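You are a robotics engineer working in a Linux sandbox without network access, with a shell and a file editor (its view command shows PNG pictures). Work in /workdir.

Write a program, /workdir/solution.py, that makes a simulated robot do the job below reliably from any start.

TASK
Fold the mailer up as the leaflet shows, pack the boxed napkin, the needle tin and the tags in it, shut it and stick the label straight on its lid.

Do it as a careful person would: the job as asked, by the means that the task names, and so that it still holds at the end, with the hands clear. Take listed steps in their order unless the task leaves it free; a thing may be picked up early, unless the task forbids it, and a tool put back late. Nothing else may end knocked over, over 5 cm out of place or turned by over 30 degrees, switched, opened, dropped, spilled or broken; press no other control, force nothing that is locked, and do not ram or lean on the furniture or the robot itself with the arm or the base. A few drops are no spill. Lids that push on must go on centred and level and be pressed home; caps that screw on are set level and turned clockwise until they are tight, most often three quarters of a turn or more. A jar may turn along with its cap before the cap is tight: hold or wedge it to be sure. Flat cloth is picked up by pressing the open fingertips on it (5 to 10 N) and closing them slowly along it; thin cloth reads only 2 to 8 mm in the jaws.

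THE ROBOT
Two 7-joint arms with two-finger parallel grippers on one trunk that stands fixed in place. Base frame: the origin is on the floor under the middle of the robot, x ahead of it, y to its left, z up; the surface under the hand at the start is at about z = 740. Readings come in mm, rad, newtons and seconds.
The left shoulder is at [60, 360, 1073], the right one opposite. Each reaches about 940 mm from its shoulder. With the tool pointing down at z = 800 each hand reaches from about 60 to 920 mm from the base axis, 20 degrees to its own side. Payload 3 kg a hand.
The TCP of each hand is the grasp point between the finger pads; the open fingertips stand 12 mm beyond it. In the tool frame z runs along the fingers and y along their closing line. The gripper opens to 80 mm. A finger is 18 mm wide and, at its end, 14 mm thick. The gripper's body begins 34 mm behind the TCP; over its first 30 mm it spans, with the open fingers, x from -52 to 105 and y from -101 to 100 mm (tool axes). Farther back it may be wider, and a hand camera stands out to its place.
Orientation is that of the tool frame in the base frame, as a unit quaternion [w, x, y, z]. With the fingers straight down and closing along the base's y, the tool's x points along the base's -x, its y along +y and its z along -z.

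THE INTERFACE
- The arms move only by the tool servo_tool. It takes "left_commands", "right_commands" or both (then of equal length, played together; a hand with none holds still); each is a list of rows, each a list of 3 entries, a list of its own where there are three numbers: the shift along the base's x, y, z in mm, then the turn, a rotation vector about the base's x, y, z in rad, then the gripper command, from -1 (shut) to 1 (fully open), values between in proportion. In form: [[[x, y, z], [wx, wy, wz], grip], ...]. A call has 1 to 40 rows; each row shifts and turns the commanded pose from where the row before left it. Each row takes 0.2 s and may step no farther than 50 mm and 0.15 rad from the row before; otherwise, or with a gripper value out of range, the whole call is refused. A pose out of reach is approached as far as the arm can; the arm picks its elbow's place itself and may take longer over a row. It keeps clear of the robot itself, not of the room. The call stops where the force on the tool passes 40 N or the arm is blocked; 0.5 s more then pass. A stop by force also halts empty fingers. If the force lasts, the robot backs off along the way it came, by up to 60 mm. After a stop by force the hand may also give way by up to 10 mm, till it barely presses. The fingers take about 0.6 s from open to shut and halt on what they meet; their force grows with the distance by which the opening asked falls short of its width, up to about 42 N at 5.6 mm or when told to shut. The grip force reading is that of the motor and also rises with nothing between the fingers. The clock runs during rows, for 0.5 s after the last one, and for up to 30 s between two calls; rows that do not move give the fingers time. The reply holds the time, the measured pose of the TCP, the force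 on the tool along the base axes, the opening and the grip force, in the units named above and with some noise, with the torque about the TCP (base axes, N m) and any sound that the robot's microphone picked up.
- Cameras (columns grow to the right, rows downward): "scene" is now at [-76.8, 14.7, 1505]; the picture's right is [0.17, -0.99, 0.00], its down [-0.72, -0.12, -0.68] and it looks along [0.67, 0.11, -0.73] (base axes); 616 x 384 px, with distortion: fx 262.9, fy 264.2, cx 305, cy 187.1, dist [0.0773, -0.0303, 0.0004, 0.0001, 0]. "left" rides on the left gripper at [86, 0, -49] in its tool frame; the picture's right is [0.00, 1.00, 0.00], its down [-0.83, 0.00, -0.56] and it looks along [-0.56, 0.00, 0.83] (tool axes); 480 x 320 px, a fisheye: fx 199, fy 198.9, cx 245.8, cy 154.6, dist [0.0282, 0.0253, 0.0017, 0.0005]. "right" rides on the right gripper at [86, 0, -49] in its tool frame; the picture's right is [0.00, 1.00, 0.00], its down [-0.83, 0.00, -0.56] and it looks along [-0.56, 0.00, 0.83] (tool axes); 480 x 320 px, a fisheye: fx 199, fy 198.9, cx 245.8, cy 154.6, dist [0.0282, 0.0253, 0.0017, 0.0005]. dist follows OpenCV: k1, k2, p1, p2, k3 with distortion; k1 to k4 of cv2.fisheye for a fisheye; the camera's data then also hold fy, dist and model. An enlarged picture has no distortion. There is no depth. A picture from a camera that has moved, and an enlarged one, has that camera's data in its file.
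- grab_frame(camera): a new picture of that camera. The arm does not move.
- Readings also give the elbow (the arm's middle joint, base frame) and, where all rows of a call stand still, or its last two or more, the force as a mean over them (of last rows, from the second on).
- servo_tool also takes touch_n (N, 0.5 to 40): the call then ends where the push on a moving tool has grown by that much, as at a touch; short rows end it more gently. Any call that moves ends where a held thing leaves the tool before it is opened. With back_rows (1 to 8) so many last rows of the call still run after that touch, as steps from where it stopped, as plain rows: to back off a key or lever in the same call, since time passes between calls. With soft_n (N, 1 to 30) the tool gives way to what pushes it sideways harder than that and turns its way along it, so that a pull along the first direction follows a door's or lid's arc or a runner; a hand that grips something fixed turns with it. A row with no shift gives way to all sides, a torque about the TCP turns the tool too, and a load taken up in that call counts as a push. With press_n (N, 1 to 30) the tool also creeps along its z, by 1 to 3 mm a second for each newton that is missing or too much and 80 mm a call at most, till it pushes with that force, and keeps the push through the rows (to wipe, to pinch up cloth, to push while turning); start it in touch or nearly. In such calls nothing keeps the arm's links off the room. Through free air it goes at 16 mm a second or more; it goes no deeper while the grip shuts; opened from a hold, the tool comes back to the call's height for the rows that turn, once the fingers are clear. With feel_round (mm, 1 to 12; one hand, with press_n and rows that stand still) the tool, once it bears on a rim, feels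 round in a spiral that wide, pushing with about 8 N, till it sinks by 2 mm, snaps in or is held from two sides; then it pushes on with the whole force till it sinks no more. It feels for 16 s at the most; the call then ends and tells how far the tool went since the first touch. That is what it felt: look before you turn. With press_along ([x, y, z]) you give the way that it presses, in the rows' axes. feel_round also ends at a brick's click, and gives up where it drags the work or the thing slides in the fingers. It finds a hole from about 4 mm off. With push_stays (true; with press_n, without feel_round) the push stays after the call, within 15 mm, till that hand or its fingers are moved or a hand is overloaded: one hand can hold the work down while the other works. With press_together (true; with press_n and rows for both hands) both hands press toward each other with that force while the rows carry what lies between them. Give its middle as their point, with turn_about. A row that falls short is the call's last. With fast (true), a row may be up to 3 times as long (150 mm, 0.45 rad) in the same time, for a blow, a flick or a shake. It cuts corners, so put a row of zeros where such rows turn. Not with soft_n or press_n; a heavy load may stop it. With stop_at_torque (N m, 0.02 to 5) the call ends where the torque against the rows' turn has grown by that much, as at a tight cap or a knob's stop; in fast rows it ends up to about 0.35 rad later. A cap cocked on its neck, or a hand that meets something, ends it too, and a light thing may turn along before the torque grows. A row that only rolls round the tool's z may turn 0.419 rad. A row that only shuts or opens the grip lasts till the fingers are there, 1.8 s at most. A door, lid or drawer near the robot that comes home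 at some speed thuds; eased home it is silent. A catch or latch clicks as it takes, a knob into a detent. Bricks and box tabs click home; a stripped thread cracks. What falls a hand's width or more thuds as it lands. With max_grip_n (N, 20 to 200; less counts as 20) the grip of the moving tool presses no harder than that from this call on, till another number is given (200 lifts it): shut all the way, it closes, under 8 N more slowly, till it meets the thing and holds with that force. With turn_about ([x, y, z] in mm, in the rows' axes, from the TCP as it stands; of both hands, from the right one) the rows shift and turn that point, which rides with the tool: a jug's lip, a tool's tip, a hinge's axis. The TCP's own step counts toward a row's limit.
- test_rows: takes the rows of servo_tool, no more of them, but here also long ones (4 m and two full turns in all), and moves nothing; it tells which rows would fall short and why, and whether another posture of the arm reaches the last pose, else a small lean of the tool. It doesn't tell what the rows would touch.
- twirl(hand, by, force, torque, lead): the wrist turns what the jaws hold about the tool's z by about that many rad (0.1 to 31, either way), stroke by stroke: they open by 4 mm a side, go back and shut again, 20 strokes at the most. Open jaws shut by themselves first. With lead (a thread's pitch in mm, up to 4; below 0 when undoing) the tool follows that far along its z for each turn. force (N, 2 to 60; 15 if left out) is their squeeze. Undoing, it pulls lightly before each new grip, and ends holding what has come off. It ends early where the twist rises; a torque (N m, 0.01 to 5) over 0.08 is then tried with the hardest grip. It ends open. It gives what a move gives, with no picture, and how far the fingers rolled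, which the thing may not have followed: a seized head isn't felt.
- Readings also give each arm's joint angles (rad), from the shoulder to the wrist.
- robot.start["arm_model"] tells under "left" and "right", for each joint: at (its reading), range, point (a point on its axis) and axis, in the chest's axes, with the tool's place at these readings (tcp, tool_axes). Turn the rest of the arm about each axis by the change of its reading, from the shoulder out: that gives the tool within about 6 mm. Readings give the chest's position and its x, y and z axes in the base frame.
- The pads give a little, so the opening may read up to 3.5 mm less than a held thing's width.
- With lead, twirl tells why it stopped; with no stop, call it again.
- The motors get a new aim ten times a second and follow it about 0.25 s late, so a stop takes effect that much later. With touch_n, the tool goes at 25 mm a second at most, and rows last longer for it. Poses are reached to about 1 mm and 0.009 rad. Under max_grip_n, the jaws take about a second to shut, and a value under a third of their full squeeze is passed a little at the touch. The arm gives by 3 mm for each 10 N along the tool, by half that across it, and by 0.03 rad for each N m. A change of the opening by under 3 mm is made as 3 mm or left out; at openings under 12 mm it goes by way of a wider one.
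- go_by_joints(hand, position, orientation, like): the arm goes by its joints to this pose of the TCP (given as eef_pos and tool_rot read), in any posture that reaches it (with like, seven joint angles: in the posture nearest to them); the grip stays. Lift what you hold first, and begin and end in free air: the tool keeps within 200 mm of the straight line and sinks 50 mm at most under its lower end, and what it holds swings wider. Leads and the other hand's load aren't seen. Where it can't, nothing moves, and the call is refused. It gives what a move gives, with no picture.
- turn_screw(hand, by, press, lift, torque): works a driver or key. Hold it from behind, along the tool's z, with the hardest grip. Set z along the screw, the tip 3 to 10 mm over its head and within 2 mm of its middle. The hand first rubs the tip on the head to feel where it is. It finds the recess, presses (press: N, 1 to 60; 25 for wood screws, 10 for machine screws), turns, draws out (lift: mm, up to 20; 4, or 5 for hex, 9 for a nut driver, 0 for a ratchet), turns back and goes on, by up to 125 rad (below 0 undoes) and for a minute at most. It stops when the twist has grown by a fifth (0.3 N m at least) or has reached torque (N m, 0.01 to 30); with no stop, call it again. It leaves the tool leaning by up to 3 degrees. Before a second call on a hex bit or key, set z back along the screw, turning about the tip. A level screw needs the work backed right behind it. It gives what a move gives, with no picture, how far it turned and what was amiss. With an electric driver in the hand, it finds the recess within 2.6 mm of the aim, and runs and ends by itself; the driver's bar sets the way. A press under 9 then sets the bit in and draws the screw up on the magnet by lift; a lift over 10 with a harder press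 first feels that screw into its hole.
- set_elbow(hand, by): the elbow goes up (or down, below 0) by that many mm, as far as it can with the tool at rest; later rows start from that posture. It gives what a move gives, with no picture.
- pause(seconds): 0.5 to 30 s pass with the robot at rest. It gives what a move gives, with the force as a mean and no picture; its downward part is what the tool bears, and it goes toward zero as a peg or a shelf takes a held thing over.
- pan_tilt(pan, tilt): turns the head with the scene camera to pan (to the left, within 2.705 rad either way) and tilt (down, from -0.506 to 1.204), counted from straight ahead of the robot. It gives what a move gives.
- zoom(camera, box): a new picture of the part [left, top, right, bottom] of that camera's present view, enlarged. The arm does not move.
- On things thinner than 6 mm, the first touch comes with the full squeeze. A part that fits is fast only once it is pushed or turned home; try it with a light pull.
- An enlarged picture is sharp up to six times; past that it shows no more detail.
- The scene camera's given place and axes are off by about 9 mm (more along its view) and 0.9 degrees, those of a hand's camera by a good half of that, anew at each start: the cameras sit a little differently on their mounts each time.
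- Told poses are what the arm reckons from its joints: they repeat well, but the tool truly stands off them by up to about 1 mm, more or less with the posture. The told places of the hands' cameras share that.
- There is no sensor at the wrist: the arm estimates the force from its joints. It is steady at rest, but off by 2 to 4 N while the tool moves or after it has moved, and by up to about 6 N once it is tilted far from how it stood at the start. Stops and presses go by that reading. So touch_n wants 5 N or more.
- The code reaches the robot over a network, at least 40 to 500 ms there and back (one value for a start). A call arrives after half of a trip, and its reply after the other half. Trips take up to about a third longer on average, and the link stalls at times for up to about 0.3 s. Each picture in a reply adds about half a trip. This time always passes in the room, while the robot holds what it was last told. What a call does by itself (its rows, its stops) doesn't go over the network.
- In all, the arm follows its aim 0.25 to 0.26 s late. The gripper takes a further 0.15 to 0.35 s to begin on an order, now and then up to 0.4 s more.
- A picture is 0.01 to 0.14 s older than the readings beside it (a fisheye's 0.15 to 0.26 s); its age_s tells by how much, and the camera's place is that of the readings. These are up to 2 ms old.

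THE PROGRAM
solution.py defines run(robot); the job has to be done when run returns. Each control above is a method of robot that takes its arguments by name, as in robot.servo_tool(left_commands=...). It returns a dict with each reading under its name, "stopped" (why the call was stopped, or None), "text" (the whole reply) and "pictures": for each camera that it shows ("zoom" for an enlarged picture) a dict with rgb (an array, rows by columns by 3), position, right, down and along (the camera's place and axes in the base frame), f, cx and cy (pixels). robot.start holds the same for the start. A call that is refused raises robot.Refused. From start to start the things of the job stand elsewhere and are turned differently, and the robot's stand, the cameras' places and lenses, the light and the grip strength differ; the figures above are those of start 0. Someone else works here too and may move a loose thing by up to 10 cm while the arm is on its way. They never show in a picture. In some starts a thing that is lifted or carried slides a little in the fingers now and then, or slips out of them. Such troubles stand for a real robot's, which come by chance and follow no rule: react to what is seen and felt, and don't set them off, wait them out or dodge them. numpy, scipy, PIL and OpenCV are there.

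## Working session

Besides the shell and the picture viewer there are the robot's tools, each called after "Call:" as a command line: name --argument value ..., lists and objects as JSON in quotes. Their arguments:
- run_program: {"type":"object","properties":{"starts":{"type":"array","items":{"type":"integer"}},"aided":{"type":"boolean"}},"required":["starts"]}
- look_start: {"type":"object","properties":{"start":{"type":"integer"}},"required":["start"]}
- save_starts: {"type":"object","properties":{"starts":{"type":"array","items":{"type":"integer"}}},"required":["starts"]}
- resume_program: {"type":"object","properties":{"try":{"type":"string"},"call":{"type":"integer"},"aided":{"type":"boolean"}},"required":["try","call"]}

Start 0 reads:
time: 0.0
left_eef_pos: [583.5, 358.0, 1021.1]
left_tool_rot: [0.0, 0.0, 1.0, 0.0]
left_ft_force: [0.0, 0.0, 0.0]
left_wrist_torque: [0.0, 0.0, 0.0]
left_grip_width: 80.1
left_finger_force: 0.0
left_joint angles: [0.007, -0.014, -0.003, 2.222, 0.0, 0.934, 0.005]
left_elbow: [137.9, 360.2, 1390.0]
right_eef_pos: [585.0, -205.5, 1087.4]
right_tool_rot: [-0.001, 0.0, 1.0, 0.001]
right_ft_force: [0.0, 0.0, 0.0]
right_wrist_torque: [0.0, 0.0, 0.0]
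right_grip_width: 80.1
right_finger_force: 0.0
right_joint angles: [0.209, -0.012, 0.075, 2.042, 0.003, 1.114, 0.284]
right_elbow: [134.9, -337.9, 1390.2]
chest position: [-0.1, -0.2, 1073.1]
chest axes: [[1.0, 0.0004, 0.0], [-0.0004, 1.0, 0.0], [0.0, 0.0, 1.0]]
head pan, tilt: [0.168, 0.819]
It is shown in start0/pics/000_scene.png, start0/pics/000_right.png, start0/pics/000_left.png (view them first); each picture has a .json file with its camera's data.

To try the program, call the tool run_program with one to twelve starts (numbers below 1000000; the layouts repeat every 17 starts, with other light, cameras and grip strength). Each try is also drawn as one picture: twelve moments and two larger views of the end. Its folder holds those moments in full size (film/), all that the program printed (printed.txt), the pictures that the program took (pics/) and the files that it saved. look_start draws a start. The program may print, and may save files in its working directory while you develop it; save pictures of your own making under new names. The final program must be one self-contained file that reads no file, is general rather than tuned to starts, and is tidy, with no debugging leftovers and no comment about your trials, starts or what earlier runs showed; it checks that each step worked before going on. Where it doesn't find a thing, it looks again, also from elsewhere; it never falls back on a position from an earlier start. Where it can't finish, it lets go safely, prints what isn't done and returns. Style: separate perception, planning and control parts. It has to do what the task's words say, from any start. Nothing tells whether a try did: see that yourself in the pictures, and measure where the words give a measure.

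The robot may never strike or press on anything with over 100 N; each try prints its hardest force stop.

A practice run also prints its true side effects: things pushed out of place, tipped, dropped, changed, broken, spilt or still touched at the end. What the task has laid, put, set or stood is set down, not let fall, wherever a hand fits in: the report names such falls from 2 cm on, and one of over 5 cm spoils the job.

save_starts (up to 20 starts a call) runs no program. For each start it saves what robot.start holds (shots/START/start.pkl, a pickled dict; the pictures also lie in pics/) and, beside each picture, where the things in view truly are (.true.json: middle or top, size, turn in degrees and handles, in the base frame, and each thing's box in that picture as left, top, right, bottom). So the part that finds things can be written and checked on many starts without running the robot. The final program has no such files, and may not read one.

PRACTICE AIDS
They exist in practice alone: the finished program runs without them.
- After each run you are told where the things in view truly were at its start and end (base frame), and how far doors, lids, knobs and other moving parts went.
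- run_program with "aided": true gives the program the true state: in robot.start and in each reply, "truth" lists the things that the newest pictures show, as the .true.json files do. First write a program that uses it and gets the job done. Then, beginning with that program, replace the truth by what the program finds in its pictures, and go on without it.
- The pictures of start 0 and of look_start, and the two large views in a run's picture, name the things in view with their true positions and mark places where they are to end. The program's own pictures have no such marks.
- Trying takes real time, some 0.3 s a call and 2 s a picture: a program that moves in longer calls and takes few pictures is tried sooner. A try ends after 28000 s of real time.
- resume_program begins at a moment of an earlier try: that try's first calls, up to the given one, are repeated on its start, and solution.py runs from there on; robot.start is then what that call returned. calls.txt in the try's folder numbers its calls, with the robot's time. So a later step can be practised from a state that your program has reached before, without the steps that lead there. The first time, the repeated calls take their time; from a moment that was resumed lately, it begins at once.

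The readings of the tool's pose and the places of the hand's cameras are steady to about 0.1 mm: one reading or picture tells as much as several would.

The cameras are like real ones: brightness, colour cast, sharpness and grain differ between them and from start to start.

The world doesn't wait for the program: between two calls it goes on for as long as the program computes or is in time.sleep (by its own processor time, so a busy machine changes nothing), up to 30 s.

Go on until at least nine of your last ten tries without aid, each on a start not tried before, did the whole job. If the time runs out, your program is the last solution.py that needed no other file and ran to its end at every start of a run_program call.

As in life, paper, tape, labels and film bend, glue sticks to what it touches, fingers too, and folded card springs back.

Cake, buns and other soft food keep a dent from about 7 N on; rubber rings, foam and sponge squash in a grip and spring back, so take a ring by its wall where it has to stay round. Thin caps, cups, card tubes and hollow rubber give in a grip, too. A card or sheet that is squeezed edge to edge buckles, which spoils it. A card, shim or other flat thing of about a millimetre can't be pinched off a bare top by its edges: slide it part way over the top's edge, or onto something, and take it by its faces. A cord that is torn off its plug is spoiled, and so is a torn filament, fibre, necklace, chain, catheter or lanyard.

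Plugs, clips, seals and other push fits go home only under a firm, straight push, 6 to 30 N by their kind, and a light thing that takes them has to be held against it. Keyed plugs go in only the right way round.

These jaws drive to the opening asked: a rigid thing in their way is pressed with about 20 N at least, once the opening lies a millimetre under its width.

```bash
cd /workdir; ls -laR . | head -50; for f in start0/pics/*.json; do echo $f; cat $f; echo; done; nproc; free -g; python3 -c "import cv2, scipy, numpy; print(cv2.__version__, scipy.__version__, numpy.__version__)"; pip list 2>/dev/null | head -60
```

```text
.:
total 16
drwxr-xr-x  4 agent agent 4096 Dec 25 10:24 .
drwxr-xr-x 22 root  root  4096 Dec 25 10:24 ..
drwxr-xr-x  2 agent agent 4096 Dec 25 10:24 pics
drwxr-xr-x  3 agent agent 4096 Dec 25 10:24 start0

./pics:
total 8
drwxr-xr-x 2 agent agent 4096 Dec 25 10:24 .
drwxr-xr-x 4 agent agent 4096 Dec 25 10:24 ..

./start0:
total 12
drwxr-xr-x 3 agent agent 4096 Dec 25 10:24 .
drwxr-xr-x 4 agent agent 4096 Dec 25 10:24 ..
drwxr-xr-x 2 agent agent 4096 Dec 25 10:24 pics

./start0/pics:
total 776
drwxr-xr-x 2 agent agent   4096 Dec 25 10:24 .
drwxr-xr-x 3 agent agent   4096 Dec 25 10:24 ..
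-rw-r--r-- 1 agent agent    268 Jan  1  1970 000_left.json
-rw-r--r-- 1 agent agent 238749 Jan  1  1970 000_left.png
-rw-r--r-- 1 agent agent    267 Jan  1  1970 000_right.json
-rw-r--r-- 1 agent agent 202226 Jan  1  1970 000_right.png
-rw-r--r-- 1 agent agent    273 Jan  1  1970 000_scene.json
-rw-r--r-- 1 agent agent 327405 Jan  1  1970 000_scene.png
start0/pics/000_left.json
{"position": [496.6, 358.2, 1070.3], "right": [-0.0008, 1.0, 0.0006], "down": [0.8272, 0.0004, 0.5618], "along": [0.5618, 0.0009, -0.8272], "f": 199.0, "cx": 245.8, "cy": 154.6, "fy": 198.9, "dist": [0.0282, 0.0253, 0.0017, 0.0005], "model": "fisheye", "age_s": 0.182}
start0/pics/000_right.json
{"position": [497.8, -205.6, 1135.9], "right": [0.0006, 1.0, 0.0023], "down": [0.828, -0.0017, 0.5608], "along": [0.5608, 0.0015, -0.828], "f": 199.0, "cx": 245.8, "cy": 154.6, "fy": 198.9, "dist": [0.0282, 0.0253, 0.0017, 0.0005], "model": "fisheye", "age_s": 0.192}
start0/pics/000_scene.json
{"position": [-76.8, 14.7, 1505.0], "right": [0.1671, -0.9859, 0.0], "down": [-0.7203, -0.1221, -0.6828], "along": [0.6732, 0.1141, -0.7306], "f": 262.9, "cx": 305.0, "cy": 187.1, "fy": 264.2, "dist": [0.0773, -0.0303, 0.0004, 0.0001, 0], "model": "radial", "age_s": 0.051}
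2
               total        used        free      shared  buff/cache   available
Mem:               3           0           3           0           0           3
Swap:              0           0           0
4.12.0 1.16.1 2.3.5
```

View /workdir/start0/pics/000_scene.png

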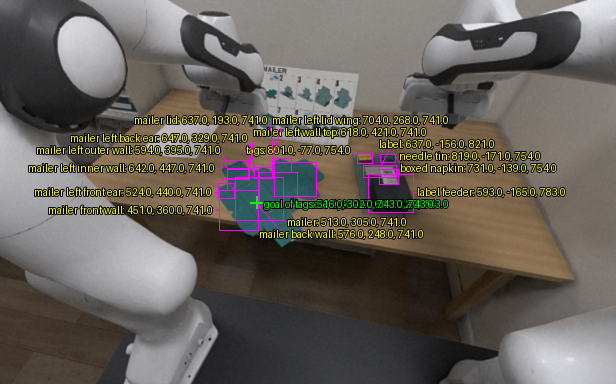

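View /workdir/start0/pics/000_right.png

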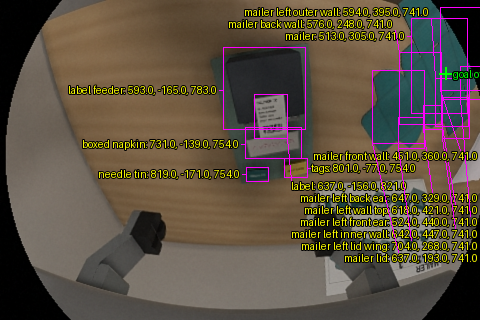

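View /workdir/start0/pics/000_left.png

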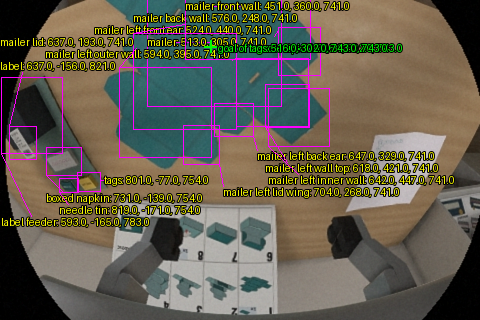

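Call:
save_starts --starts '[0,1,2,3,4,5,6,7,8,9,10,11,12,13,14,15,16]'

```text
shots/0: start.pkl, pics/000_scene.true.json, pics/000_right.true.json, pics/000_left.true.json
shots/1: start.pkl, pics/000_scene.true.json, pics/000_right.true.json, pics/000_left.true.json
shots/2: start.pkl, pics/000_scene.true.json, pics/000_right.true.json, pics/000_left.true.json
shots/3: start.pkl, pics/000_scene.true.json, pics/000_right.true.json, pics/000_left.true.json
shots/4: start.pkl, pics/000_scene.true.json, pics/000_right.true.json, pics/000_left.true.json
shots/5: start.pkl, pics/000_scene.true.json, pics/000_right.true.json, pics/000_left.true.json
shots/6: start.pkl, pics/000_scene.true.json, pics/000_right.true.json, pics/000_left.true.json
shots/7: start.pkl, pics/000_scene.true.json, pics/000_right.true.json, pics/000_left.true.json
shots/8: start.pkl, pics/000_scene.true.json, pics/000_right.true.json, pics/000_left.true.json
shots/9: start.pkl, pics/000_scene.true.json, pics/000_right.true.json, pics/000_left.true.json
shots/10: start.pkl, pics/000_scene.true.json, pics/000_right.true.json, pics/000_left.true.json
shots/11: start.pkl, pics/000_scene.true.json, pics/000_right.true.json, pics/000_left.true.json
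shots/12: start.pkl, pics/000_scene.true.json, pics/000_right.true.json, pics/000_left.true.json
shots/13: start.pkl, pics/000_scene.true.json, pics/000_right.true.json, pics/000_left.true.json
shots/14: start.pkl, pics/000_scene.true.json, pics/000_right.true.json, pics/000_left.true.json
shots/15: start.pkl, pics/000_scene.true.json, pics/000_right.true.json, pics/000_left.true.json
shots/16: start.pkl, pics/000_scene.true.json, pics/000_right.true.json, pics/000_left.true.json
```

```bash
cd /workdir; ls -la shots/0 shots/0/pics; for f in shots/0/pics/*.true.json; do echo $f; cat $f; echo; done; python3 -c "
import pickle
d=pickle.load(open('shots/0/start.pkl','rb'))
for k,v in d.items():
    if k=='pictures':
        for c,p in v.items(): print(c,{a:(b if a!='rgb' else b.shape) for a,b in p.items()})
    else: print(k,':',v)
"
```

```text
shots/0:
total 1612
drwxr-xr-x  3 agent agent    4096 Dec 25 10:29 .
drwxr-xr-x 19 agent agent    4096 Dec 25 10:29 ..
drwxr-xr-x  2 agent agent    4096 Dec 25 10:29 pics
-rw-r--r--  1 agent agent 1636292 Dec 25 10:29 start.pkl

shots/0/pics:
total 752
drwxr-xr-x 2 agent agent   4096 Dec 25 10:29 .
drwxr-xr-x 3 agent agent   4096 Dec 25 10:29 ..
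-rw-r--r-- 1 agent agent    268 Jan  1  1970 000_left.json
-rw-r--r-- 1 agent agent 225967 Jan  1  1970 000_left.png
-rw-r--r-- 1 agent agent   3159 Jan  1  1970 000_left.true.json
-rw-r--r-- 1 agent agent    267 Jan  1  1970 000_right.json
-rw-r--r-- 1 agent agent 186763 Jan  1  1970 000_right.png
-rw-r--r-- 1 agent agent   3166 Jan  1  1970 000_right.true.json
-rw-r--r-- 1 agent agent    273 Jan  1  1970 000_scene.json
-rw-r--r-- 1 agent agent 317051 Jan  1  1970 000_scene.png
-rw-r--r-- 1 agent agent   3179 Jan  1  1970 000_scene.true.json
shots/0/pics/000_left.true.json
{"time_s": 0.0, "things": [{"name": "mailer", "centre": [513.0, 305.0, 741.0], "size": [176.0, 103.0, 3.0], "yaw": -132.0, "tilt": 0, "foot_top_z": [740.0, 743.0], "box": [147, -17, 281, 106]}, {"name": "boxed napkin", "centre": [731.0, -139.0, 754.0], "size": [120.0, 50.0, 16.0], "yaw": 103.0, "tilt": 0, "foot_top_z": [746.0, 762.0], "box": [46, 147, 81, 175]}, {"name": "mailer inside", "top": [516.0, 302.0, 743.0], "size": [132.0, 76.0], "yaw": -132.0}, {"name": "needle tin", "centre": [819.0, -171.0, 754.0], "size": [55.0, 33.0, 16.0], "yaw": 96.0, "tilt": 0, "foot_top_z": [746.0, 762.0], "box": [59, 178, 78, 192]}, {"name": "tags", "centre": [801.0, -77.0, 754.0], "size": [55.0, 38.0, 16.0], "yaw": 105.0, "tilt": 0, "foot_top_z": [746.0, 762.0], "box": [77, 172, 100, 191]}, {"name": "label", "centre": [637.0, -156.0, 821.0], "size": [50.0, 75.0, 0.0], "yaw": 101.0, "tilt": 0, "foot_top_z": [820.0, 822.0], "box": [9, 126, 36, 159]}, {"name": "mailer left outer wall", "centre": [594.0, 395.0, 741.0], "moves": "turns", "axis": [0.74, -0.67, 0.0], "pivot": [573.0, 370.0, 741.0], "now": -0.0, "shut_open": [90.0, 0.0], "box": [236, 58, 308, 126]}, {"name": "mailer left back ear", "centre": [647.0, 329.0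, 741.0], "handles": [[655.0, 344.0, 741.0]], "moves": "turns", "axis": [0.74, -0.67, 0.0], "pivot": [633.0, 311.0, 741.0], "now": 0.0, "shut_open": [90.0, 0.0], "box": [214, 103, 253, 136]}, {"name": "mailer left wall top", "centre": [618.0, 421.0, 741.0], "moves": "turns", "axis": [0.74, -0.67, 0.0], "pivot": [616.0, 419.0, 741.0], "now": -0.0, "shut_open": [90.0, 0.0], "box": [265, 84, 309, 127]}, {"name": "mailer left front ear", "centre": [524.0, 440.0, 741.0], "handles": [[538.0, 450.0, 741.0]], "moves": "turns", "axis": [0.74, -0.67, 0.0], "pivot": [507.0, 424.0, 741.0], "now": -0.0, "shut_open": [90.0, 0.0], "box": [278, 27, 320, 75]}, {"name": "mailer left inner wall", "centre": [642.0, 447.0, 741.0], "handles": [[658.0, 465.0, 741.0]], "moves": "turns", "axis": [0.74, -0.67, 0.0], "pivot": [621.0, 424.0, 741.0], "now": -0.0, "shut_open": [90.0, 0.0], "box": [268, 88, 329, 146]}, {"name": "mailer back wall", "centre": [576.0, 248.0, 741.0], "moves": "turns", "axis": [-0.67, -0.74, 0.0], "pivot": [552.0, 270.0, 741.0], "now": -0.0, "shut_open": [90.0, 0.0], "box": [133, 33, 236, 129]}, {"name": "label feeder", "centre": [593.0, -165.0, 783.0], "size": [120.0, 118.0, 75.0], "yaw": 101.0, "tilt": 0, "foot_top_z": [746.0, 821.0], "box": [1, 77, 62, 153]}, {"name": "mailer front wall", "centre": [451.0, 360.0, 741.0], "moves": "turns", "axis": [0.67, 0.74, 0.0], "pivot": [475.0, 339.0, 741.0], "now": 0.0, "shut_open": [90.0, 0.0], "box": [185, -45, 310, 59]}, {"name": "mailer left lid wing", "centre": [704.0, 268.0, 741.0], "handles": [[728.0, 280.0, 741.0]], "moves": "turns", "axis": [0.74, -0.67, 0.0], "pivot": [687.0, 252.0, 741.0], "now": 0.0, "shut_open": [90.0, 0.0], "box": [183, 125, 219, 164]}, {"name": "mailer lid", "centre": [637.0, 193.0, 741.0], "moves":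 "turns", "axis": [-0.67, -0.74, 0.0], "pivot": [600.0, 227.0, 741.0], "now": -0.0, "shut_open": [90.0, 0.0], "box": [119, 67, 211, 157]}]}
shots/0/pics/000_right.true.json
{"time_s": 0.0, "things": [{"name": "mailer", "centre": [513.0, 305.0, 741.0], "size": [176.0, 103.0, 3.0], "yaw": -132.0, "tilt": 0, "foot_top_z": [740.0, 743.0], "box": [411, 18, 467, 113]}, {"name": "boxed napkin", "centre": [731.0, -139.0, 754.0], "size": [120.0, 50.0, 16.0], "yaw": 103.0, "tilt": 0, "foot_top_z": [746.0, 762.0], "box": [245, 127, 301, 158]}, {"name": "mailer inside", "top": [516.0, 302.0, 743.0], "size": [132.0, 76.0], "yaw": -132.0}, {"name": "needle tin", "centre": [819.0, -171.0, 754.0], "size": [55.0, 33.0, 16.0], "yaw": 96.0, "tilt": 0, "foot_top_z": [746.0, 762.0], "box": [246, 167, 268, 181]}, {"name": "tags", "centre": [801.0, -77.0, 754.0], "size": [55.0, 38.0, 16.0], "yaw": 105.0, "tilt": 0, "foot_top_z": [746.0, 762.0], "box": [284, 158, 307, 177]}, {"name": "label", "centre": [637.0, -156.0, 821.0], "size": [50.0, 75.0, 0.0], "yaw": 101.0, "tilt": 0, "foot_top_z": [820.0, 822.0], "box": [254, 94, 287, 138]}, {"name": "mailer left outer wall", "centre": [594.0, 395.0, 741.0], "moves": "turns", "axis": [0.74, -0.67, 0.0], "pivot": [573.0, 370.0, 741.0], "now": -0.0, "shut_open": [90.0, 0.0], "box": [435, 78, 469, 126]}, {"name": "mailer left back ear", "centre": [647.0, 329.0, 741.0], "handles": [[655.0, 344.0, 741.0]], "moves": "turns", "axis": [0.74, -0.67, 0.0], "pivot": [633.0, 311.0, 741.0], "now": 0.0, "shut_open": [90.0, 0.0], "box": [423, 105, 442, 129]}, {"name": "mailer left wall top", "centre": [618.0, 421.0, 741.0], "moves": "turns", "axis": [0.74, -0.67, 0.0], "pivot": [616.0, 419.0, 741.0], "now": -0.0, "shut_open": [90.0, 0.0], "box": [442, 97, 468, 126]},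 {"name": "mailer left front ear", "centre": [524.0, 440.0, 741.0], "handles": [[538.0, 450.0, 741.0]], "moves": "turns", "axis": [0.74, -0.67, 0.0], "pivot": [507.0, 424.0, 741.0], "now": -0.0, "shut_open": [90.0, 0.0], "box": [460, 66, 480, 99]}, {"name": "mailer left inner wall", "centre": [642.0, 447.0, 741.0], "handles": [[658.0, 465.0, 741.0]], "moves": "turns", "axis": [0.74, -0.67, 0.0], "pivot": [621.0, 424.0, 741.0], "now": -0.0, "shut_open": [90.0, 0.0], "box": [442, 99, 469, 138]}, {"name": "mailer back wall", "centre": [576.0, 248.0, 741.0], "moves": "turns", "axis": [-0.67, -0.74, 0.0], "pivot": [552.0, 270.0, 741.0], "now": -0.0, "shut_open": [90.0, 0.0], "box": [399, 52, 441, 124]}, {"name": "label feeder", "centre": [593.0, -165.0, 783.0], "size": [120.0, 118.0, 75.0], "yaw": 101.0, "tilt": 0, "foot_top_z": [746.0, 821.0], "box": [223, 47, 305, 129]}, {"name": "mailer front wall", "centre": [451.0, 360.0, 741.0], "moves": "turns", "axis": [0.67, 0.74, 0.0], "pivot": [475.0, 339.0, 741.0], "now": 0.0, "shut_open": [90.0, 0.0], "box": [440, 7, 481, 90]}, {"name": "mailer left lid wing", "centre": [704.0, 268.0, 741.0], "handles": [[728.0, 280.0, 741.0]], "moves": "turns", "axis": [0.74, -0.67, 0.0], "pivot": [687.0, 252.0, 741.0], "now": 0.0, "shut_open": [90.0, 0.0], "box": [398, 117, 424, 148]}, {"name": "mailer lid", "centre": [637.0, 193.0, 741.0], "moves": "turns", "axis": [-0.67, -0.74, 0.0], "pivot": [600.0, 227.0, 741.0], "now": -0.0, "shut_open": [90.0, 0.0], "box": [372, 70, 424, 143]}]}
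shots/0/pics/000_scene.true.json
{"time_s": 0.0, "things": [{"name": "mailer", "centre": [513.0, 305.0, 741.0], "size": [176.0, 103.0, 3.0], "yaw": -132.0, "tilt": 0, "foot_top_z": [740.0, 743.0], "box": [235, 177, 283, 220]}, {"name": "boxed napkin", "centre": [731.0, -139.0, 754.0], "size": [120.0, 50.0, 16.0], "yaw": 103.0, "tilt": 0, "foot_top_z": [746.0, 762.0], "box": [363, 165, 396, 177]}, {"name": "mailer inside", "top": [516.0, 302.0, 743.0], "size": [132.0, 76.0], "yaw": -132.0}, {"name": "needle tin", "centre": [819.0, -171.0, 754.0], "size": [55.0, 33.0, 16.0], "yaw": 96.0, "tilt": 0, "foot_top_z": [746.0, 762.0], "box": [380, 154, 395, 162]}, {"name": "tags", "centre": [801.0, -77.0, 754.0], "size": [55.0, 38.0, 16.0], "yaw": 105.0, "tilt": 0, "foot_top_z": [746.0, 762.0], "box": [357, 153, 372, 163]}, {"name": "label", "centre": [637.0, -156.0, 821.0], "size": [50.0, 75.0, 0.0], "yaw": 101.0, "tilt": 0, "foot_top_z": [820.0, 822.0], "box": [379, 169, 398, 184]}, {"name": "mailer left outer wall", "centre": [594.0, 395.0, 741.0], "moves": "turns", "axis": [0.74, -0.67, 0.0], "pivot": [573.0, 370.0, 741.0], "now": -0.0, "shut_open": [90.0, 0.0], "box": [227, 169, 258, 190]}, {"name": "mailer left back ear", "centre": [647.0, 329.0, 741.0], "handles": [[655.0, 344.0, 741.0]], "moves": "turns", "axis": [0.74, -0.67, 0.0], "pivot": [633.0, 311.0, 741.0], "now": 0.0, "shut_open": [90.0, 0.0], "box": [254, 167, 272, 178]}, {"name": "mailer left wall top", "centre": [618.0, 421.0, 741.0], "moves": "turns", "axis": [0.74, -0.67, 0.0], "pivot": [616.0, 419.0, 741.0], "now": -0.0, "shut_open": [90.0, 0.0], "box": [227, 168, 249, 179]}, {"name": "mailer left front ear", "centre": [524.0, 440.0, 741.0], "handles": [[538.0, 450.0, 741.0]], "moves": "turns", "axis": [0.74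, -0.67, 0.0], "pivot": [507.0, 424.0, 741.0], "now": -0.0, "shut_open": [90.0, 0.0], "box": [218, 183, 234, 198]}, {"name": "mailer left inner wall", "centre": [642.0, 447.0, 741.0], "handles": [[658.0, 465.0, 741.0]], "moves": "turns", "axis": [0.74, -0.67, 0.0], "pivot": [621.0, 424.0, 741.0], "now": -0.0, "shut_open": [90.0, 0.0], "box": [221, 160, 248, 178]}, {"name": "mailer back wall", "centre": [576.0, 248.0, 741.0], "moves": "turns", "axis": [-0.67, -0.74, 0.0], "pivot": [552.0, 270.0, 741.0], "now": -0.0, "shut_open": [90.0, 0.0], "box": [259, 172, 297, 206]}, {"name": "label feeder", "centre": [593.0, -165.0, 783.0], "size": [120.0, 118.0, 75.0], "yaw": 101.0, "tilt": 0, "foot_top_z": [746.0, 821.0], "box": [368, 174, 413, 212]}, {"name": "mailer front wall", "centre": [451.0, 360.0, 741.0], "moves": "turns", "axis": [0.67, 0.74, 0.0], "pivot": [475.0, 339.0, 741.0], "now": 0.0, "shut_open": [90.0, 0.0], "box": [219, 190, 258, 230]}, {"name": "mailer left lid wing", "centre": [704.0, 268.0, 741.0], "handles": [[728.0, 280.0, 741.0]], "moves": "turns", "axis": [0.74, -0.67, 0.0], "pivot": [687.0, 252.0, 741.0], "now": 0.0, "shut_open": [90.0, 0.0], "box": [272, 158, 291, 172]}, {"name": "mailer lid", "centre": [637.0, 193.0, 741.0], "moves": "turns", "axis": [-0.67, -0.74, 0.0], "pivot": [600.0, 227.0, 741.0], "now": -0.0, "shut_open": [90.0, 0.0], "box": [274, 162, 316, 196]}]}
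stopped : None
text : time: 0.0
left_eef_pos: [583.5, 358.0, 1021.1]
left_tool_rot: [0.0, 0.0, 1.0, 0.0]
left_ft_force: [0.0, 0.0, 0.0]
left_wrist_torque: [0.0, 0.0, 0.0]
left_grip_width: 80.1
left_finger_force: 0.0
left_joint angles: [0.007, -0.014, -0.003, 2.222, 0.0, 0.934, 0.005]
left_elbow: [137.9, 360.2, 1390.0]
right_eef_pos: [585.0, -205.5, 1087.4]
right_tool_rot: [-0.001, 0.0, 1.0, 0.001]
right_ft_force: [0.0, 0.0, 0.0]
right_wrist_torque: [0.0, 0.0, 0.0]
right_grip_width: 80.1
right_finger_force: 0.0
right_joint angles: [0.209, -0.012, 0.075, 2.042, 0.003, 1.114, 0.284]
right_elbow: [134.9, -337.9, 1390.2]
chest position: [-0.1, -0.2, 1073.1]
chest axes: [[1.0, 0.0004, 0.0], [-0.0004, 1.0, 0.0], [0.0, 0.0, 1.0]]
head pan, tilt: [0.168, 0.819]
time : 0.0
left_eef_pos : [583.5, 358.0, 1021.1]
left_tool_rot : [0.0, 0.0, 1.0, 0.0]
left_ft_force : [0.0, 0.0, 0.0]
left_wrist_torque : [0.0, 0.0, 0.0]
left_grip_width : 80.1
left_finger_force : 0.0
left_joint angles : [0.007, -0.014, -0.003, 2.222, 0.0, 0.934, 0.005]
left_elbow : [137.9, 360.2, 1390.0]
right_eef_pos : [585.0, -205.5, 1087.4]
right_tool_rot : [-0.001, 0.0, 1.0, 0.001]
right_ft_force : [0.0, 0.0, 0.0]
right_wrist_torque : [0.0, 0.0, 0.0]
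right_grip_width : 80.1
right_finger_force : 0.0
right_joint angles : [0.209, -0.012, 0.075, 2.042, 0.003, 1.114, 0.284]
right_elbow : [134.9, -337.9, 1390.2]
chest position : [-0.1, -0.2, 1073.1]
chest axes : [[1.0, 0.0004, 0.0], [-0.0004, 1.0, 0.0], [0.0, 0.0, 1.0]]
head pan, tilt : [0.168, 0.819]
scene {'position': array([ -76.8,   14.7, 1505. ]), 'right': array([ 0.1671, -0.9859,  0.    ]), 'down': array([-0.7203, -0.1221, -0.6828]), 'along': array([ 0.6732,  0.1141, -0.7306]), 'f': 262.9, 'cx': 305.0, 'cy': 187.1, 'fy': 264.2, 'dist': array([ 0.0773, -0.0303,  0.0004,  0.0001,  0.    ]), 'model': 'radial', 'age_s': 0.051, 'rgb': (384, 616, 3)}
right {'position': array([ 497.8, -205.6, 1135.9]), 'right': array([6.0e-04, 1.0e+00, 2.3e-03]), 'down': array([ 0.828 , -0.0017,  0.5608]), 'along': array([ 0.5608,  0.0015, -0.828 ]), 'f': 199.0, 'cx': 245.8, 'cy': 154.6, 'fy': 198.9, 'dist': array([0.0282, 0.0253, 0.0017, 0.0005]), 'model': 'fisheye', 'age_s': 0.192, 'rgb': (320, 480, 3)}
left {'position': array([ 496.6,  358.2, 1070.3]), 'right': array([-8.e-04,  1.e+00,  6.e-04]), 'down': array([8.272e-01, 4.000e-04, 5.618e-01]), 'along': array([ 0.5618,  0.0009, -0.8272]), 'f': 199.0, 'cx': 245.8, 'cy': 154.6, 'fy': 198.9, 'dist': array([0.0282, 0.0253, 0.0017, 0.0005]), 'model': 'fisheye', 'age_s': 0.182, 'rgb': (320, 480, 3)}
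arm_model : {'left': {'at': [0.00785, -0.01431, -0.00332, 2.22215, 0.00017, 0.93375, 0.00471], 'range': [[-2.86234, 2.86234], [-1.72788, 1.72788], [-2.86234, 2.86234], [0.10472, 3.03687], [-2.86234, 2.86234], [-0.57596, 3.12414], [-3.64774, 2.07694]], 'point': [[60.0, 360.0, 0.0], [60.0, 360.0, 0.0], [55.5, 360.0, 316.0], [137.9, 359.7, 317.2], [495.7, 358.0, 155.1], [495.7, 358.0, 155.1], [583.7, 357.6, 48.1]], 'axis': [[0.0, 0.0, -1.0], [0.0078, 1.0, 0.0], [0.0144, -0.0001, -0.9999], [0.0045, 1.0, 0.0], [-0.8039, 0.0036, 0.5948], [0.0044, 1.0, -0.0002], [0.0, 0.0002, 1.0]], 'slides': [False, False, False, False, False, False, False], 'tcp': [583.7, 357.6, -51.9], 'tool_axes': [[-1.0, -0.0002, 0.0], [-0.0002, 1.0, -0.0002], [0.0, -0.0002, -1.0]]}, 'right': {'at': [0.20979, -0.01274, 0.07522, 2.04134, 0.00279, 1.11387, 0.28484], 'range': [[-2.86234, 2.86234], [-1.72788, 1.72788], [-2.86234, 2.86234], [0.10472, 3.03687], [-2.86234, 2.86234], [-0.57596, 3.12414], [-3.64774, 2.07694]], 'point': [[60.0, -360.0, 0.0], [60.0, -360.0, 0.0], [56.1, -360.8, 316.0], [135.2, -337.6, 317.0], [500.8, -230.6, 221.3], [500.8, -230.6, 221.3], [585.1, -205.8, 114.2]], 'axis': [[0.0, 0.0, 1.0], [-0.2083, 0.9781, 0.0], [-0.0125, -0.0027, 0.9999], [-0.2813, 0.9596, -0.001], [0.8609, 0.2519, -0.442], [-0.2801, 0.96, 0.0016], [-0.0012, 0.0013, -1.0]], 'slides': [False, False, False, False, False, False, False], 'tcp': [585.0, -205.7, 14.2], 'tool_axes': [[-1.0, 0.001, 0.0012], [0.001, 1.0, 0.0013], [-0.0012, 0.0013, -1.0]]}}
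```

View /workdir/shots/0/pics/000_scene.png

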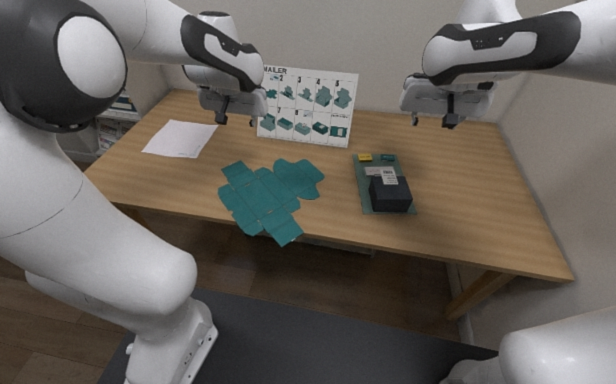

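```bash
cd /workdir; mkdir -p view; python3 -c "
import cv2, numpy as np, json
ims=[]
for s in range(17):
    im=cv2.imread(f'shots/{s}/pics/000_scene.png')
    im=im[40:300,80:540].copy()
    cv2.putText(im,str(s),(5,20),0,0.7,(0,255,255),2)
    ims.append(im)
ims.append(ims[0]*0)
for k in range(2):
    g=np.vstack([np.hstack(ims[k*9+i*3:k*9+i*3+3]) for i in range(3)])
    cv2.imwrite(f'view/all{k}.png',g)
for s in range(17):
    T={}
    for c in ['scene','left','right']:
        for t in json.load(open(f'shots/{s}/pics/000_{c}.true.json'))['things']: T[t['name']]=t
    print(s)
    for n,t in T.items():
        if 'size' in t: print('   ',n,t.get('centre',t.get('top')),t['size'],t['yaw'])
"
```

```text
0
    mailer [513.0, 305.0, 741.0] [176.0, 103.0, 3.0] -132.0
    boxed napkin [731.0, -139.0, 754.0] [120.0, 50.0, 16.0] 103.0
    mailer inside [516.0, 302.0, 743.0] [132.0, 76.0] -132.0
    needle tin [819.0, -171.0, 754.0] [55.0, 33.0, 16.0] 96.0
    tags [801.0, -77.0, 754.0] [55.0, 38.0, 16.0] 105.0
    label [637.0, -156.0, 821.0] [50.0, 75.0, 0.0] 101.0
    label feeder [593.0, -165.0, 783.0] [120.0, 118.0, 75.0] 101.0
1
    mailer [528.0, 367.0, 741.0] [176.0, 103.0, 3.0] -149.0
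    boxed napkin [514.0, -180.0, 754.0] [120.0, 50.0, 16.0] -52.0
    mailer inside [530.0, 364.0, 743.0] [132.0, 76.0] -149.0
    needle tin [421.0, -188.0, 754.0] [55.0, 33.0, 16.0] -59.0
    tags [477.0, -266.0, 754.0] [55.0, 38.0, 16.0] -50.0
    label [592.0, -125.0, 821.0] [50.0, 75.0, 0.0] -54.0
    label feeder [629.0, -98.0, 783.0] [120.0, 118.0, 75.0] -54.0
    order board [551.0, -154.0, 743.0] [190.0, 320.0, 6.0] -54.0
2
    mailer [549.0, 282.0, 741.0] [176.0, 103.0, 3.0] -97.0
    boxed napkin [702.0, -109.0, 754.0] [120.0, 50.0, 16.0] 179.0
    mailer inside [553.0, 282.0, 743.0] [132.0, 76.0] -97.0
    needle tin [754.0, -31.0, 754.0] [55.0, 33.0, 16.0] 172.0
    tags [658.0, -27.0, 754.0] [55.0, 38.0, 16.0] -179.0
    label [698.0, -204.0, 821.0] [50.0, 75.0, 0.0] 177.0
    label feeder [696.0, -250.0, 783.0] [120.0, 118.0, 75.0] 177.0
    order board [700.0, -154.0, 743.0] [190.0, 320.0, 6.0] 177.0
3
    mailer [654.0, 202.0, 741.0] [176.0, 103.0, 3.0] -67.0
    boxed napkin [703.0, -327.0, 754.0] [120.0, 50.0, 16.0] 69.0
    mailer inside [658.0, 203.0, 743.0] [132.0, 76.0] -67.0
    needle tin [758.0, -403.0, 754.0] [55.0, 33.0, 16.0] 62.0
    tags [796.0, -314.0, 754.0] [55.0, 38.0, 16.0] 71.0
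    label [616.0, -290.0, 821.0] [50.0, 75.0, 0.0] 67.0
4
    mailer [470.0, 223.0, 741.0] [176.0, 103.0, 3.0] -41.0
    boxed napkin [597.0, -157.0, 754.0] [120.0, 50.0, 16.0] 114.0
    mailer inside [473.0, 226.0, 743.0] [132.0, 76.0] -41.0
    needle tin [690.0, -171.0, 754.0] [55.0, 33.0, 16.0] 107.0
    tags [653.0, -82.0, 754.0] [55.0, 38.0, 16.0] 116.0
    label [509.0, -193.0, 821.0] [50.0, 75.0, 0.0] 112.0
    label feeder [467.0, -210.0, 783.0] [120.0, 118.0, 75.0] 112.0
5
    mailer [540.0, 274.0, 741.0] [176.0, 103.0, 3.0] -115.0
    boxed napkin [523.0, -201.0, 754.0] [120.0, 50.0, 16.0] -139.0
    mailer inside [544.0, 272.0, 743.0] [132.0, 76.0] -115.0
    needle tin [509.0, -109.0, 754.0] [55.0, 33.0, 16.0] -146.0
    tags [435.0, -169.0, 754.0] [55.0, 38.0, 16.0] -137.0
    label [583.0, -275.0, 821.0] [50.0, 75.0, 0.0] -141.0
    label feeder [612.0, -310.0, 783.0] [120.0, 118.0, 75.0] -141.0
    order board [551.0, -236.0, 743.0] [190.0, 320.0, 6.0] -141.0
6
    mailer [561.0, 249.0, 741.0] [176.0, 103.0, 3.0] -45.0
    boxed napkin [593.0, -126.0, 754.0] [120.0, 50.0, 16.0] -173.0
    mailer inside [564.0, 252.0, 743.0] [132.0, 76.0] -45.0
    needle tin [634.0, -42.0, 754.0] [55.0, 33.0, 16.0] -180.0
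    tags [538.0, -51.0, 754.0] [55.0, 38.0, 16.0] -171.0
    label [602.0, -222.0, 821.0] [50.0, 75.0, 0.0] -175.0
    label feeder [607.0, -267.0, 783.0] [120.0, 118.0, 75.0] -175.0
    order board [598.0, -171.0, 743.0] [190.0, 320.0, 6.0] -175.0
7
    mailer [623.0, 246.0, 741.0] [176.0, 103.0, 3.0] -88.0
    boxed napkin [746.0, -246.0, 754.0] [120.0, 50.0, 16.0] -22.0
    mailer inside [627.0, 246.0, 743.0] [132.0, 76.0] -88.0
    needle tin [670.0, -300.0, 754.0] [55.0, 33.0, 16.0] -29.0
    tags [757.0, -339.0, 754.0] [55.0, 38.0, 16.0] -20.0
    label [784.0, -159.0, 821.0] [50.0, 75.0, 0.0] -24.0
8
    mailer [631.0, 234.0, 741.0] [176.0, 103.0, 3.0] -37.0
    boxed napkin [682.0, -138.0, 754.0] [120.0, 50.0, 16.0] 99.0
    mailer inside [633.0, 238.0, 743.0] [132.0, 76.0] -37.0
    needle tin [768.0, -176.0, 754.0] [55.0, 33.0, 16.0] 92.0
    tags [756.0, -81.0, 754.0] [55.0, 38.0, 16.0] 101.0
    label [588.0, -150.0, 821.0] [50.0, 75.0, 0.0] 97.0
    label feeder [543.0, -155.0, 783.0] [120.0, 118.0, 75.0] 97.0
    order board [638.0, -143.0, 743.0] [190.0, 320.0, 6.0] 97.0
9
    mailer [664.0, 215.0, 741.0] [176.0, 103.0, 3.0] -65.0
    boxed napkin [817.0, -197.0, 754.0] [120.0, 50.0, 16.0] 78.0
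    mailer inside [667.0, 217.0, 743.0] [132.0, 76.0] -65.0
    needle tin [884.0, -262.0, 754.0] [55.0, 33.0, 16.0] 71.0
    tags [906.0, -169.0, 754.0] [55.0, 38.0, 16.0] 80.0
    label [724.0, -175.0, 821.0] [50.0, 75.0, 0.0] 76.0
    label feeder [680.0, -164.0, 783.0] [120.0, 118.0, 75.0] 76.0
10
    mailer [453.0, 136.0, 741.0] [176.0, 103.0, 3.0] -86.0
    boxed napkin [512.0, -239.0, 754.0] [120.0, 50.0, 16.0] -173.0
    mailer inside [457.0, 136.0, 743.0] [132.0, 76.0] -86.0
    needle tin [553.0, -155.0, 754.0] [55.0, 33.0, 16.0] -180.0
    tags [457.0, -163.0, 754.0] [55.0, 38.0, 16.0] -171.0
    label [521.0, -334.0, 821.0] [50.0, 75.0, 0.0] -175.0
    label feeder [525.0, -379.0, 783.0] [120.0, 118.0, 75.0] -175.0
11
    mailer [543.0, 85.0, 741.0] [176.0, 103.0, 3.0] -59.0
    boxed napkin [559.0, -288.0, 754.0] [120.0, 50.0, 16.0] -88.0
    mailer inside [546.0, 87.0, 743.0] [132.0, 76.0] -59.0
    needle tin [479.0, -240.0, 754.0] [55.0, 33.0, 16.0] -95.0
    tags [479.0, -336.0, 754.0] [55.0, 38.0, 16.0] -86.0
    label [654.0, -288.0, 821.0] [50.0, 75.0, 0.0] -90.0
    label feeder [700.0, -289.0, 783.0] [120.0, 118.0, 75.0] -90.0
    order board [604.0, -288.0, 743.0] [190.0, 320.0, 6.0] -90.0
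12
    mailer [501.0, 173.0, 741.0] [176.0, 103.0, 3.0] -141.0
    boxed napkin [624.0, -205.0, 754.0] [120.0, 50.0, 16.0] 180.0
    mailer inside [504.0, 170.0, 743.0] [132.0, 76.0] -141.0
    needle tin [675.0, -127.0, 754.0] [55.0, 33.0, 16.0] 173.0
    tags [579.0, -123.0, 754.0] [55.0, 38.0, 16.0] -178.0
    label [621.0, -300.0, 821.0] [50.0, 75.0, 0.0] 178.0
    label feeder [619.0, -346.0, 783.0] [120.0, 118.0, 75.0] 178.0
    order board [622.0, -250.0, 743.0] [190.0, 320.0, 6.0] 178.0
13
    mailer [556.0, 215.0, 741.0] [176.0, 103.0, 3.0] -70.0
    boxed napkin [547.0, -271.0, 754.0] [120.0, 50.0, 16.0] -108.0
    mailer inside [559.0, 216.0, 743.0] [132.0, 76.0] -70.0
    needle tin [488.0, -198.0, 754.0] [55.0, 33.0, 16.0] -115.0
    tags [455.0, -288.0, 754.0] [55.0, 38.0, 16.0] -106.0
    label [636.0, -304.0, 821.0] [50.0, 75.0, 0.0] -110.0
    label feeder [679.0, -319.0, 783.0] [120.0, 118.0, 75.0] -110.0
    order board [589.0, -286.0, 743.0] [190.0, 320.0, 6.0] -110.0
14
    mailer [555.0, 323.0, 741.0] [176.0, 103.0, 3.0] -88.0
    boxed napkin [770.0, -152.0, 754.0] [120.0, 50.0, 16.0] 21.0
    mailer inside [559.0, 323.0, 743.0] [132.0, 76.0] -88.0
    needle tin [750.0, -244.0, 754.0] [55.0, 33.0, 16.0] 14.0
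    tags [841.0, -212.0, 754.0] [55.0, 38.0, 16.0] 23.0
    label [739.0, -62.0, 821.0] [50.0, 75.0, 0.0] 19.0
    label feeder [724.0, -19.0, 783.0] [120.0, 118.0, 75.0] 19.0
    order board [755.0, -110.0, 743.0] [190.0, 320.0, 6.0] 19.0
15
    mailer [498.0, 267.0, 741.0] [176.0, 103.0, 3.0] -35.0
    boxed napkin [609.0, -213.0, 754.0] [120.0, 50.0, 16.0] -9.0
    mailer inside [500.0, 270.0, 743.0] [132.0, 76.0] -35.0
    needle tin [547.0, -283.0, 754.0] [55.0, 33.0, 16.0] -16.0
    tags [641.0, -300.0, 754.0] [55.0, 38.0, 16.0] -7.0
    label [626.0, -119.0, 821.0] [50.0, 75.0, 0.0] -11.0
    label feeder [635.0, -74.0, 783.0] [120.0, 118.0, 75.0] -11.0
16
    mailer [473.0, 327.0, 741.0] [176.0, 103.0, 3.0] -77.0
    boxed napkin [489.0, -129.0, 754.0] [120.0, 50.0, 16.0] -113.0
    mailer inside [477.0, 328.0, 743.0] [132.0, 76.0] -77.0
    needle tin [437.0, -51.0, 754.0] [55.0, 33.0, 16.0] -120.0
    tags [396.0, -138.0, 754.0] [55.0, 38.0, 16.0] -111.0
    label [575.0, -170.0, 821.0] [50.0, 75.0, 0.0] -115.0
    label feeder [616.0, -189.0, 783.0] [120.0, 118.0, 75.0] -115.0
    order board [529.0, -148.0, 743.0] [190.0, 320.0, 6.0] -115.0
```

View /workdir/view/all0.png

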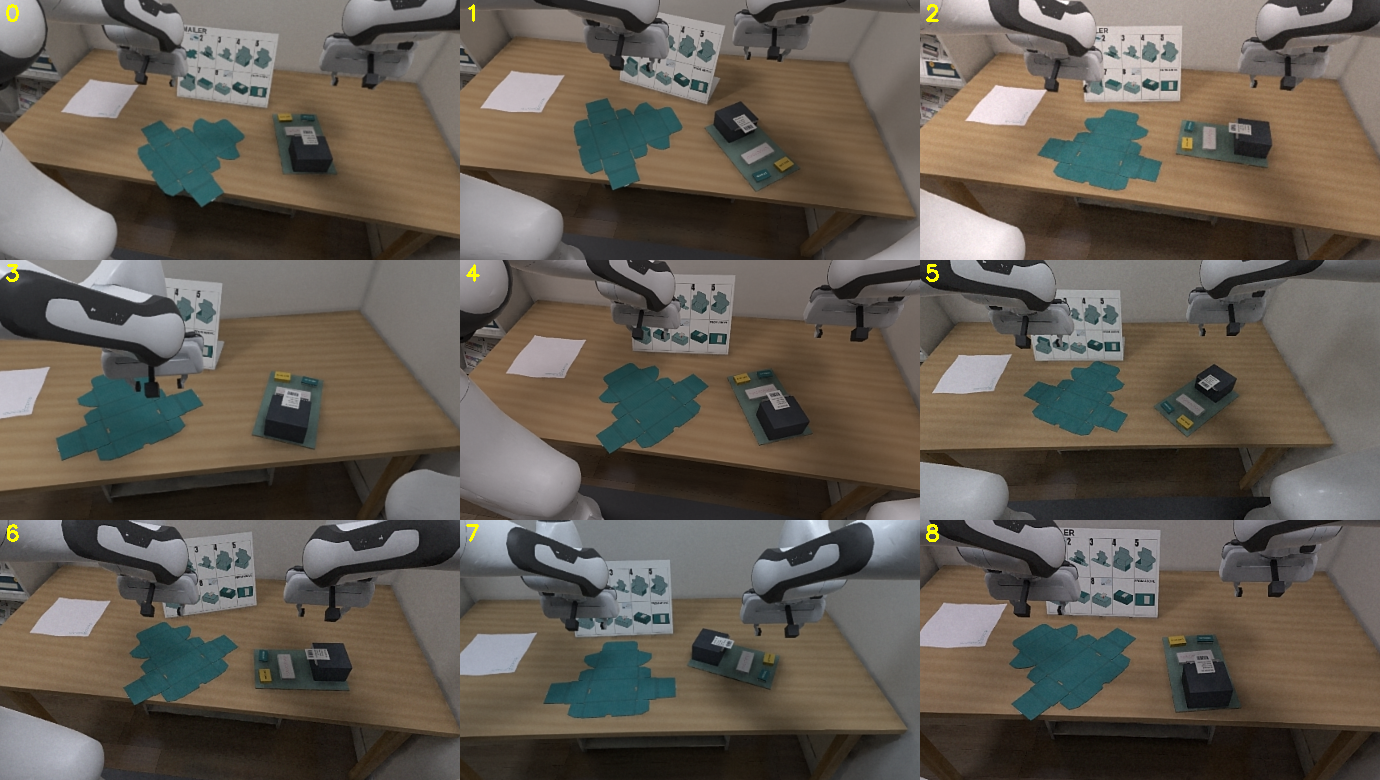

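View /workdir/view/all1.png

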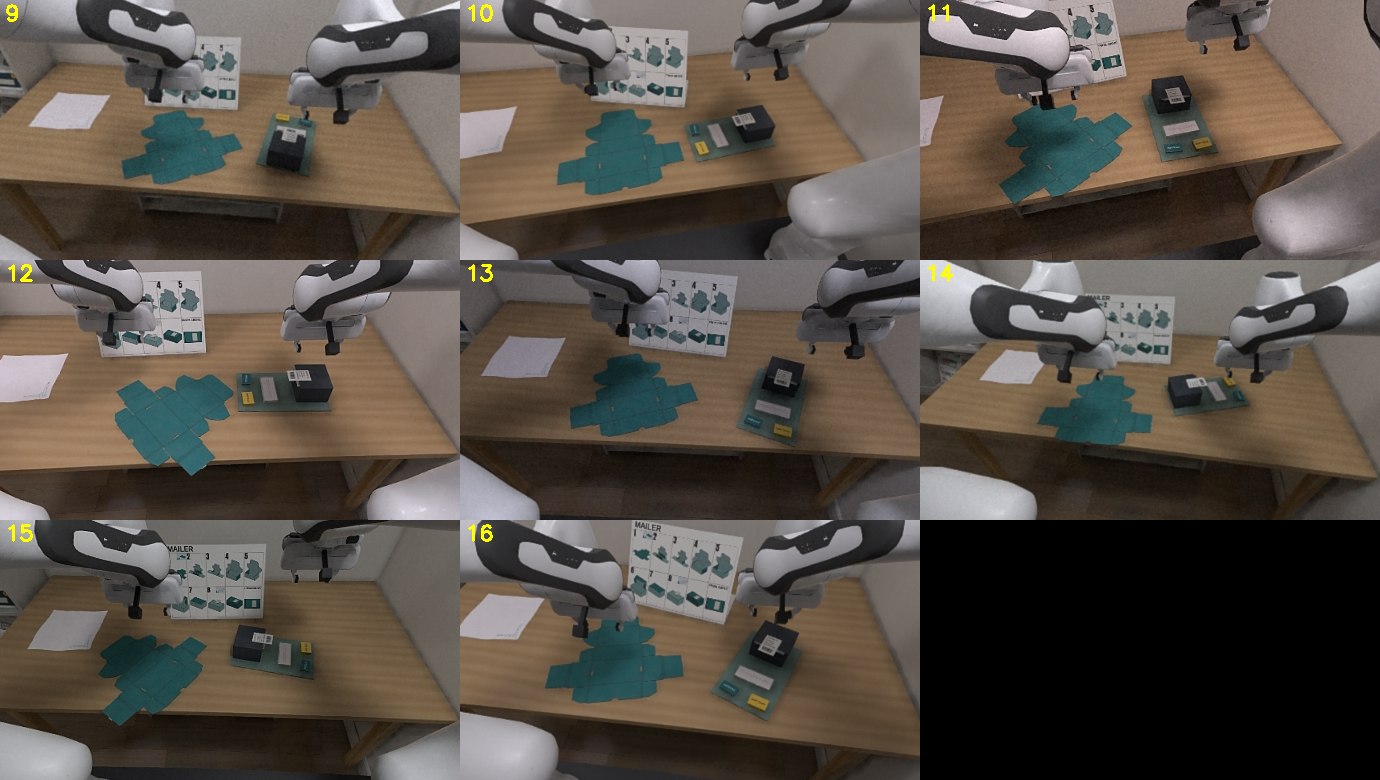

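```bash
cd /workdir; cat > solution.py <<'EOF'
import numpy as np, os, sys, time
from scipy.spatial.transform import Rotation as Rot

def R_of(q): return Rot.from_quat([q[1],q[2],q[3],q[0]]).as_matrix()
def run(robot):
    print(os.getcwd(), os.listdir('.'), sys.version)
    st=robot.start
    print([m for m in dir(robot) if not m.startswith('_')])
    def move(hand,p,R=None,g=1):
        nonlocal st
        p0=np.array(st[hand+'_eef_pos']);R0=R_of(st[hand+'_tool_rot'])
        if R is None:R=R0
        d=np.array(p)-p0; w=Rot.from_matrix(R@R0.T).as_rotvec()
        n=int(max(np.linalg.norm(d)/40,np.linalg.norm(w)/0.12))+1
        st=robot.servo_tool(**{hand+'_commands':[[list(d/n),list(w/n),g]]*n})
        print(st['text'], list(st['pictures']))
    move('left',[450,550,1100])
    r=robot.grab_frame(camera='scene')
    print(r['text'])
    r=robot.zoom(camera='scene',box=[230,50,380,160])
    print(r['text'], {k:(v if k!='rgb' else v.shape) for k,v in r['pictures']['zoom'].items()})
    r=robot.zoom(camera='scene',box=[200,150,370,270])
    D=np.diag([-1.,1,-1])
    move('left',[600,246,1000],Rot.from_euler('y',0.55).as_matrix()@D)
    r=robot.grab_frame(camera='left')
    r=robot.zoom(camera='left',box=[90,50,400,260])
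    print(r['text'], {k:(v if k!='rgb' else v.shape) for k,v in r['pictures']['zoom'].items()})
    move('left',[750,246,950],Rot.from_euler('y',-0.5).as_matrix()@D)
    r=robot.grab_frame(camera='left')
    r=robot.zoom(camera='left',box=[120,60,370,230])
    move('right',[780,-220,1000],Rot.from_euler('y',0.3).as_matrix()@D)
    r=robot.grab_frame(camera='right')
    r=robot.zoom(camera='right',box=[120,60,370,230])
EOF
```

```text
(no output)
```

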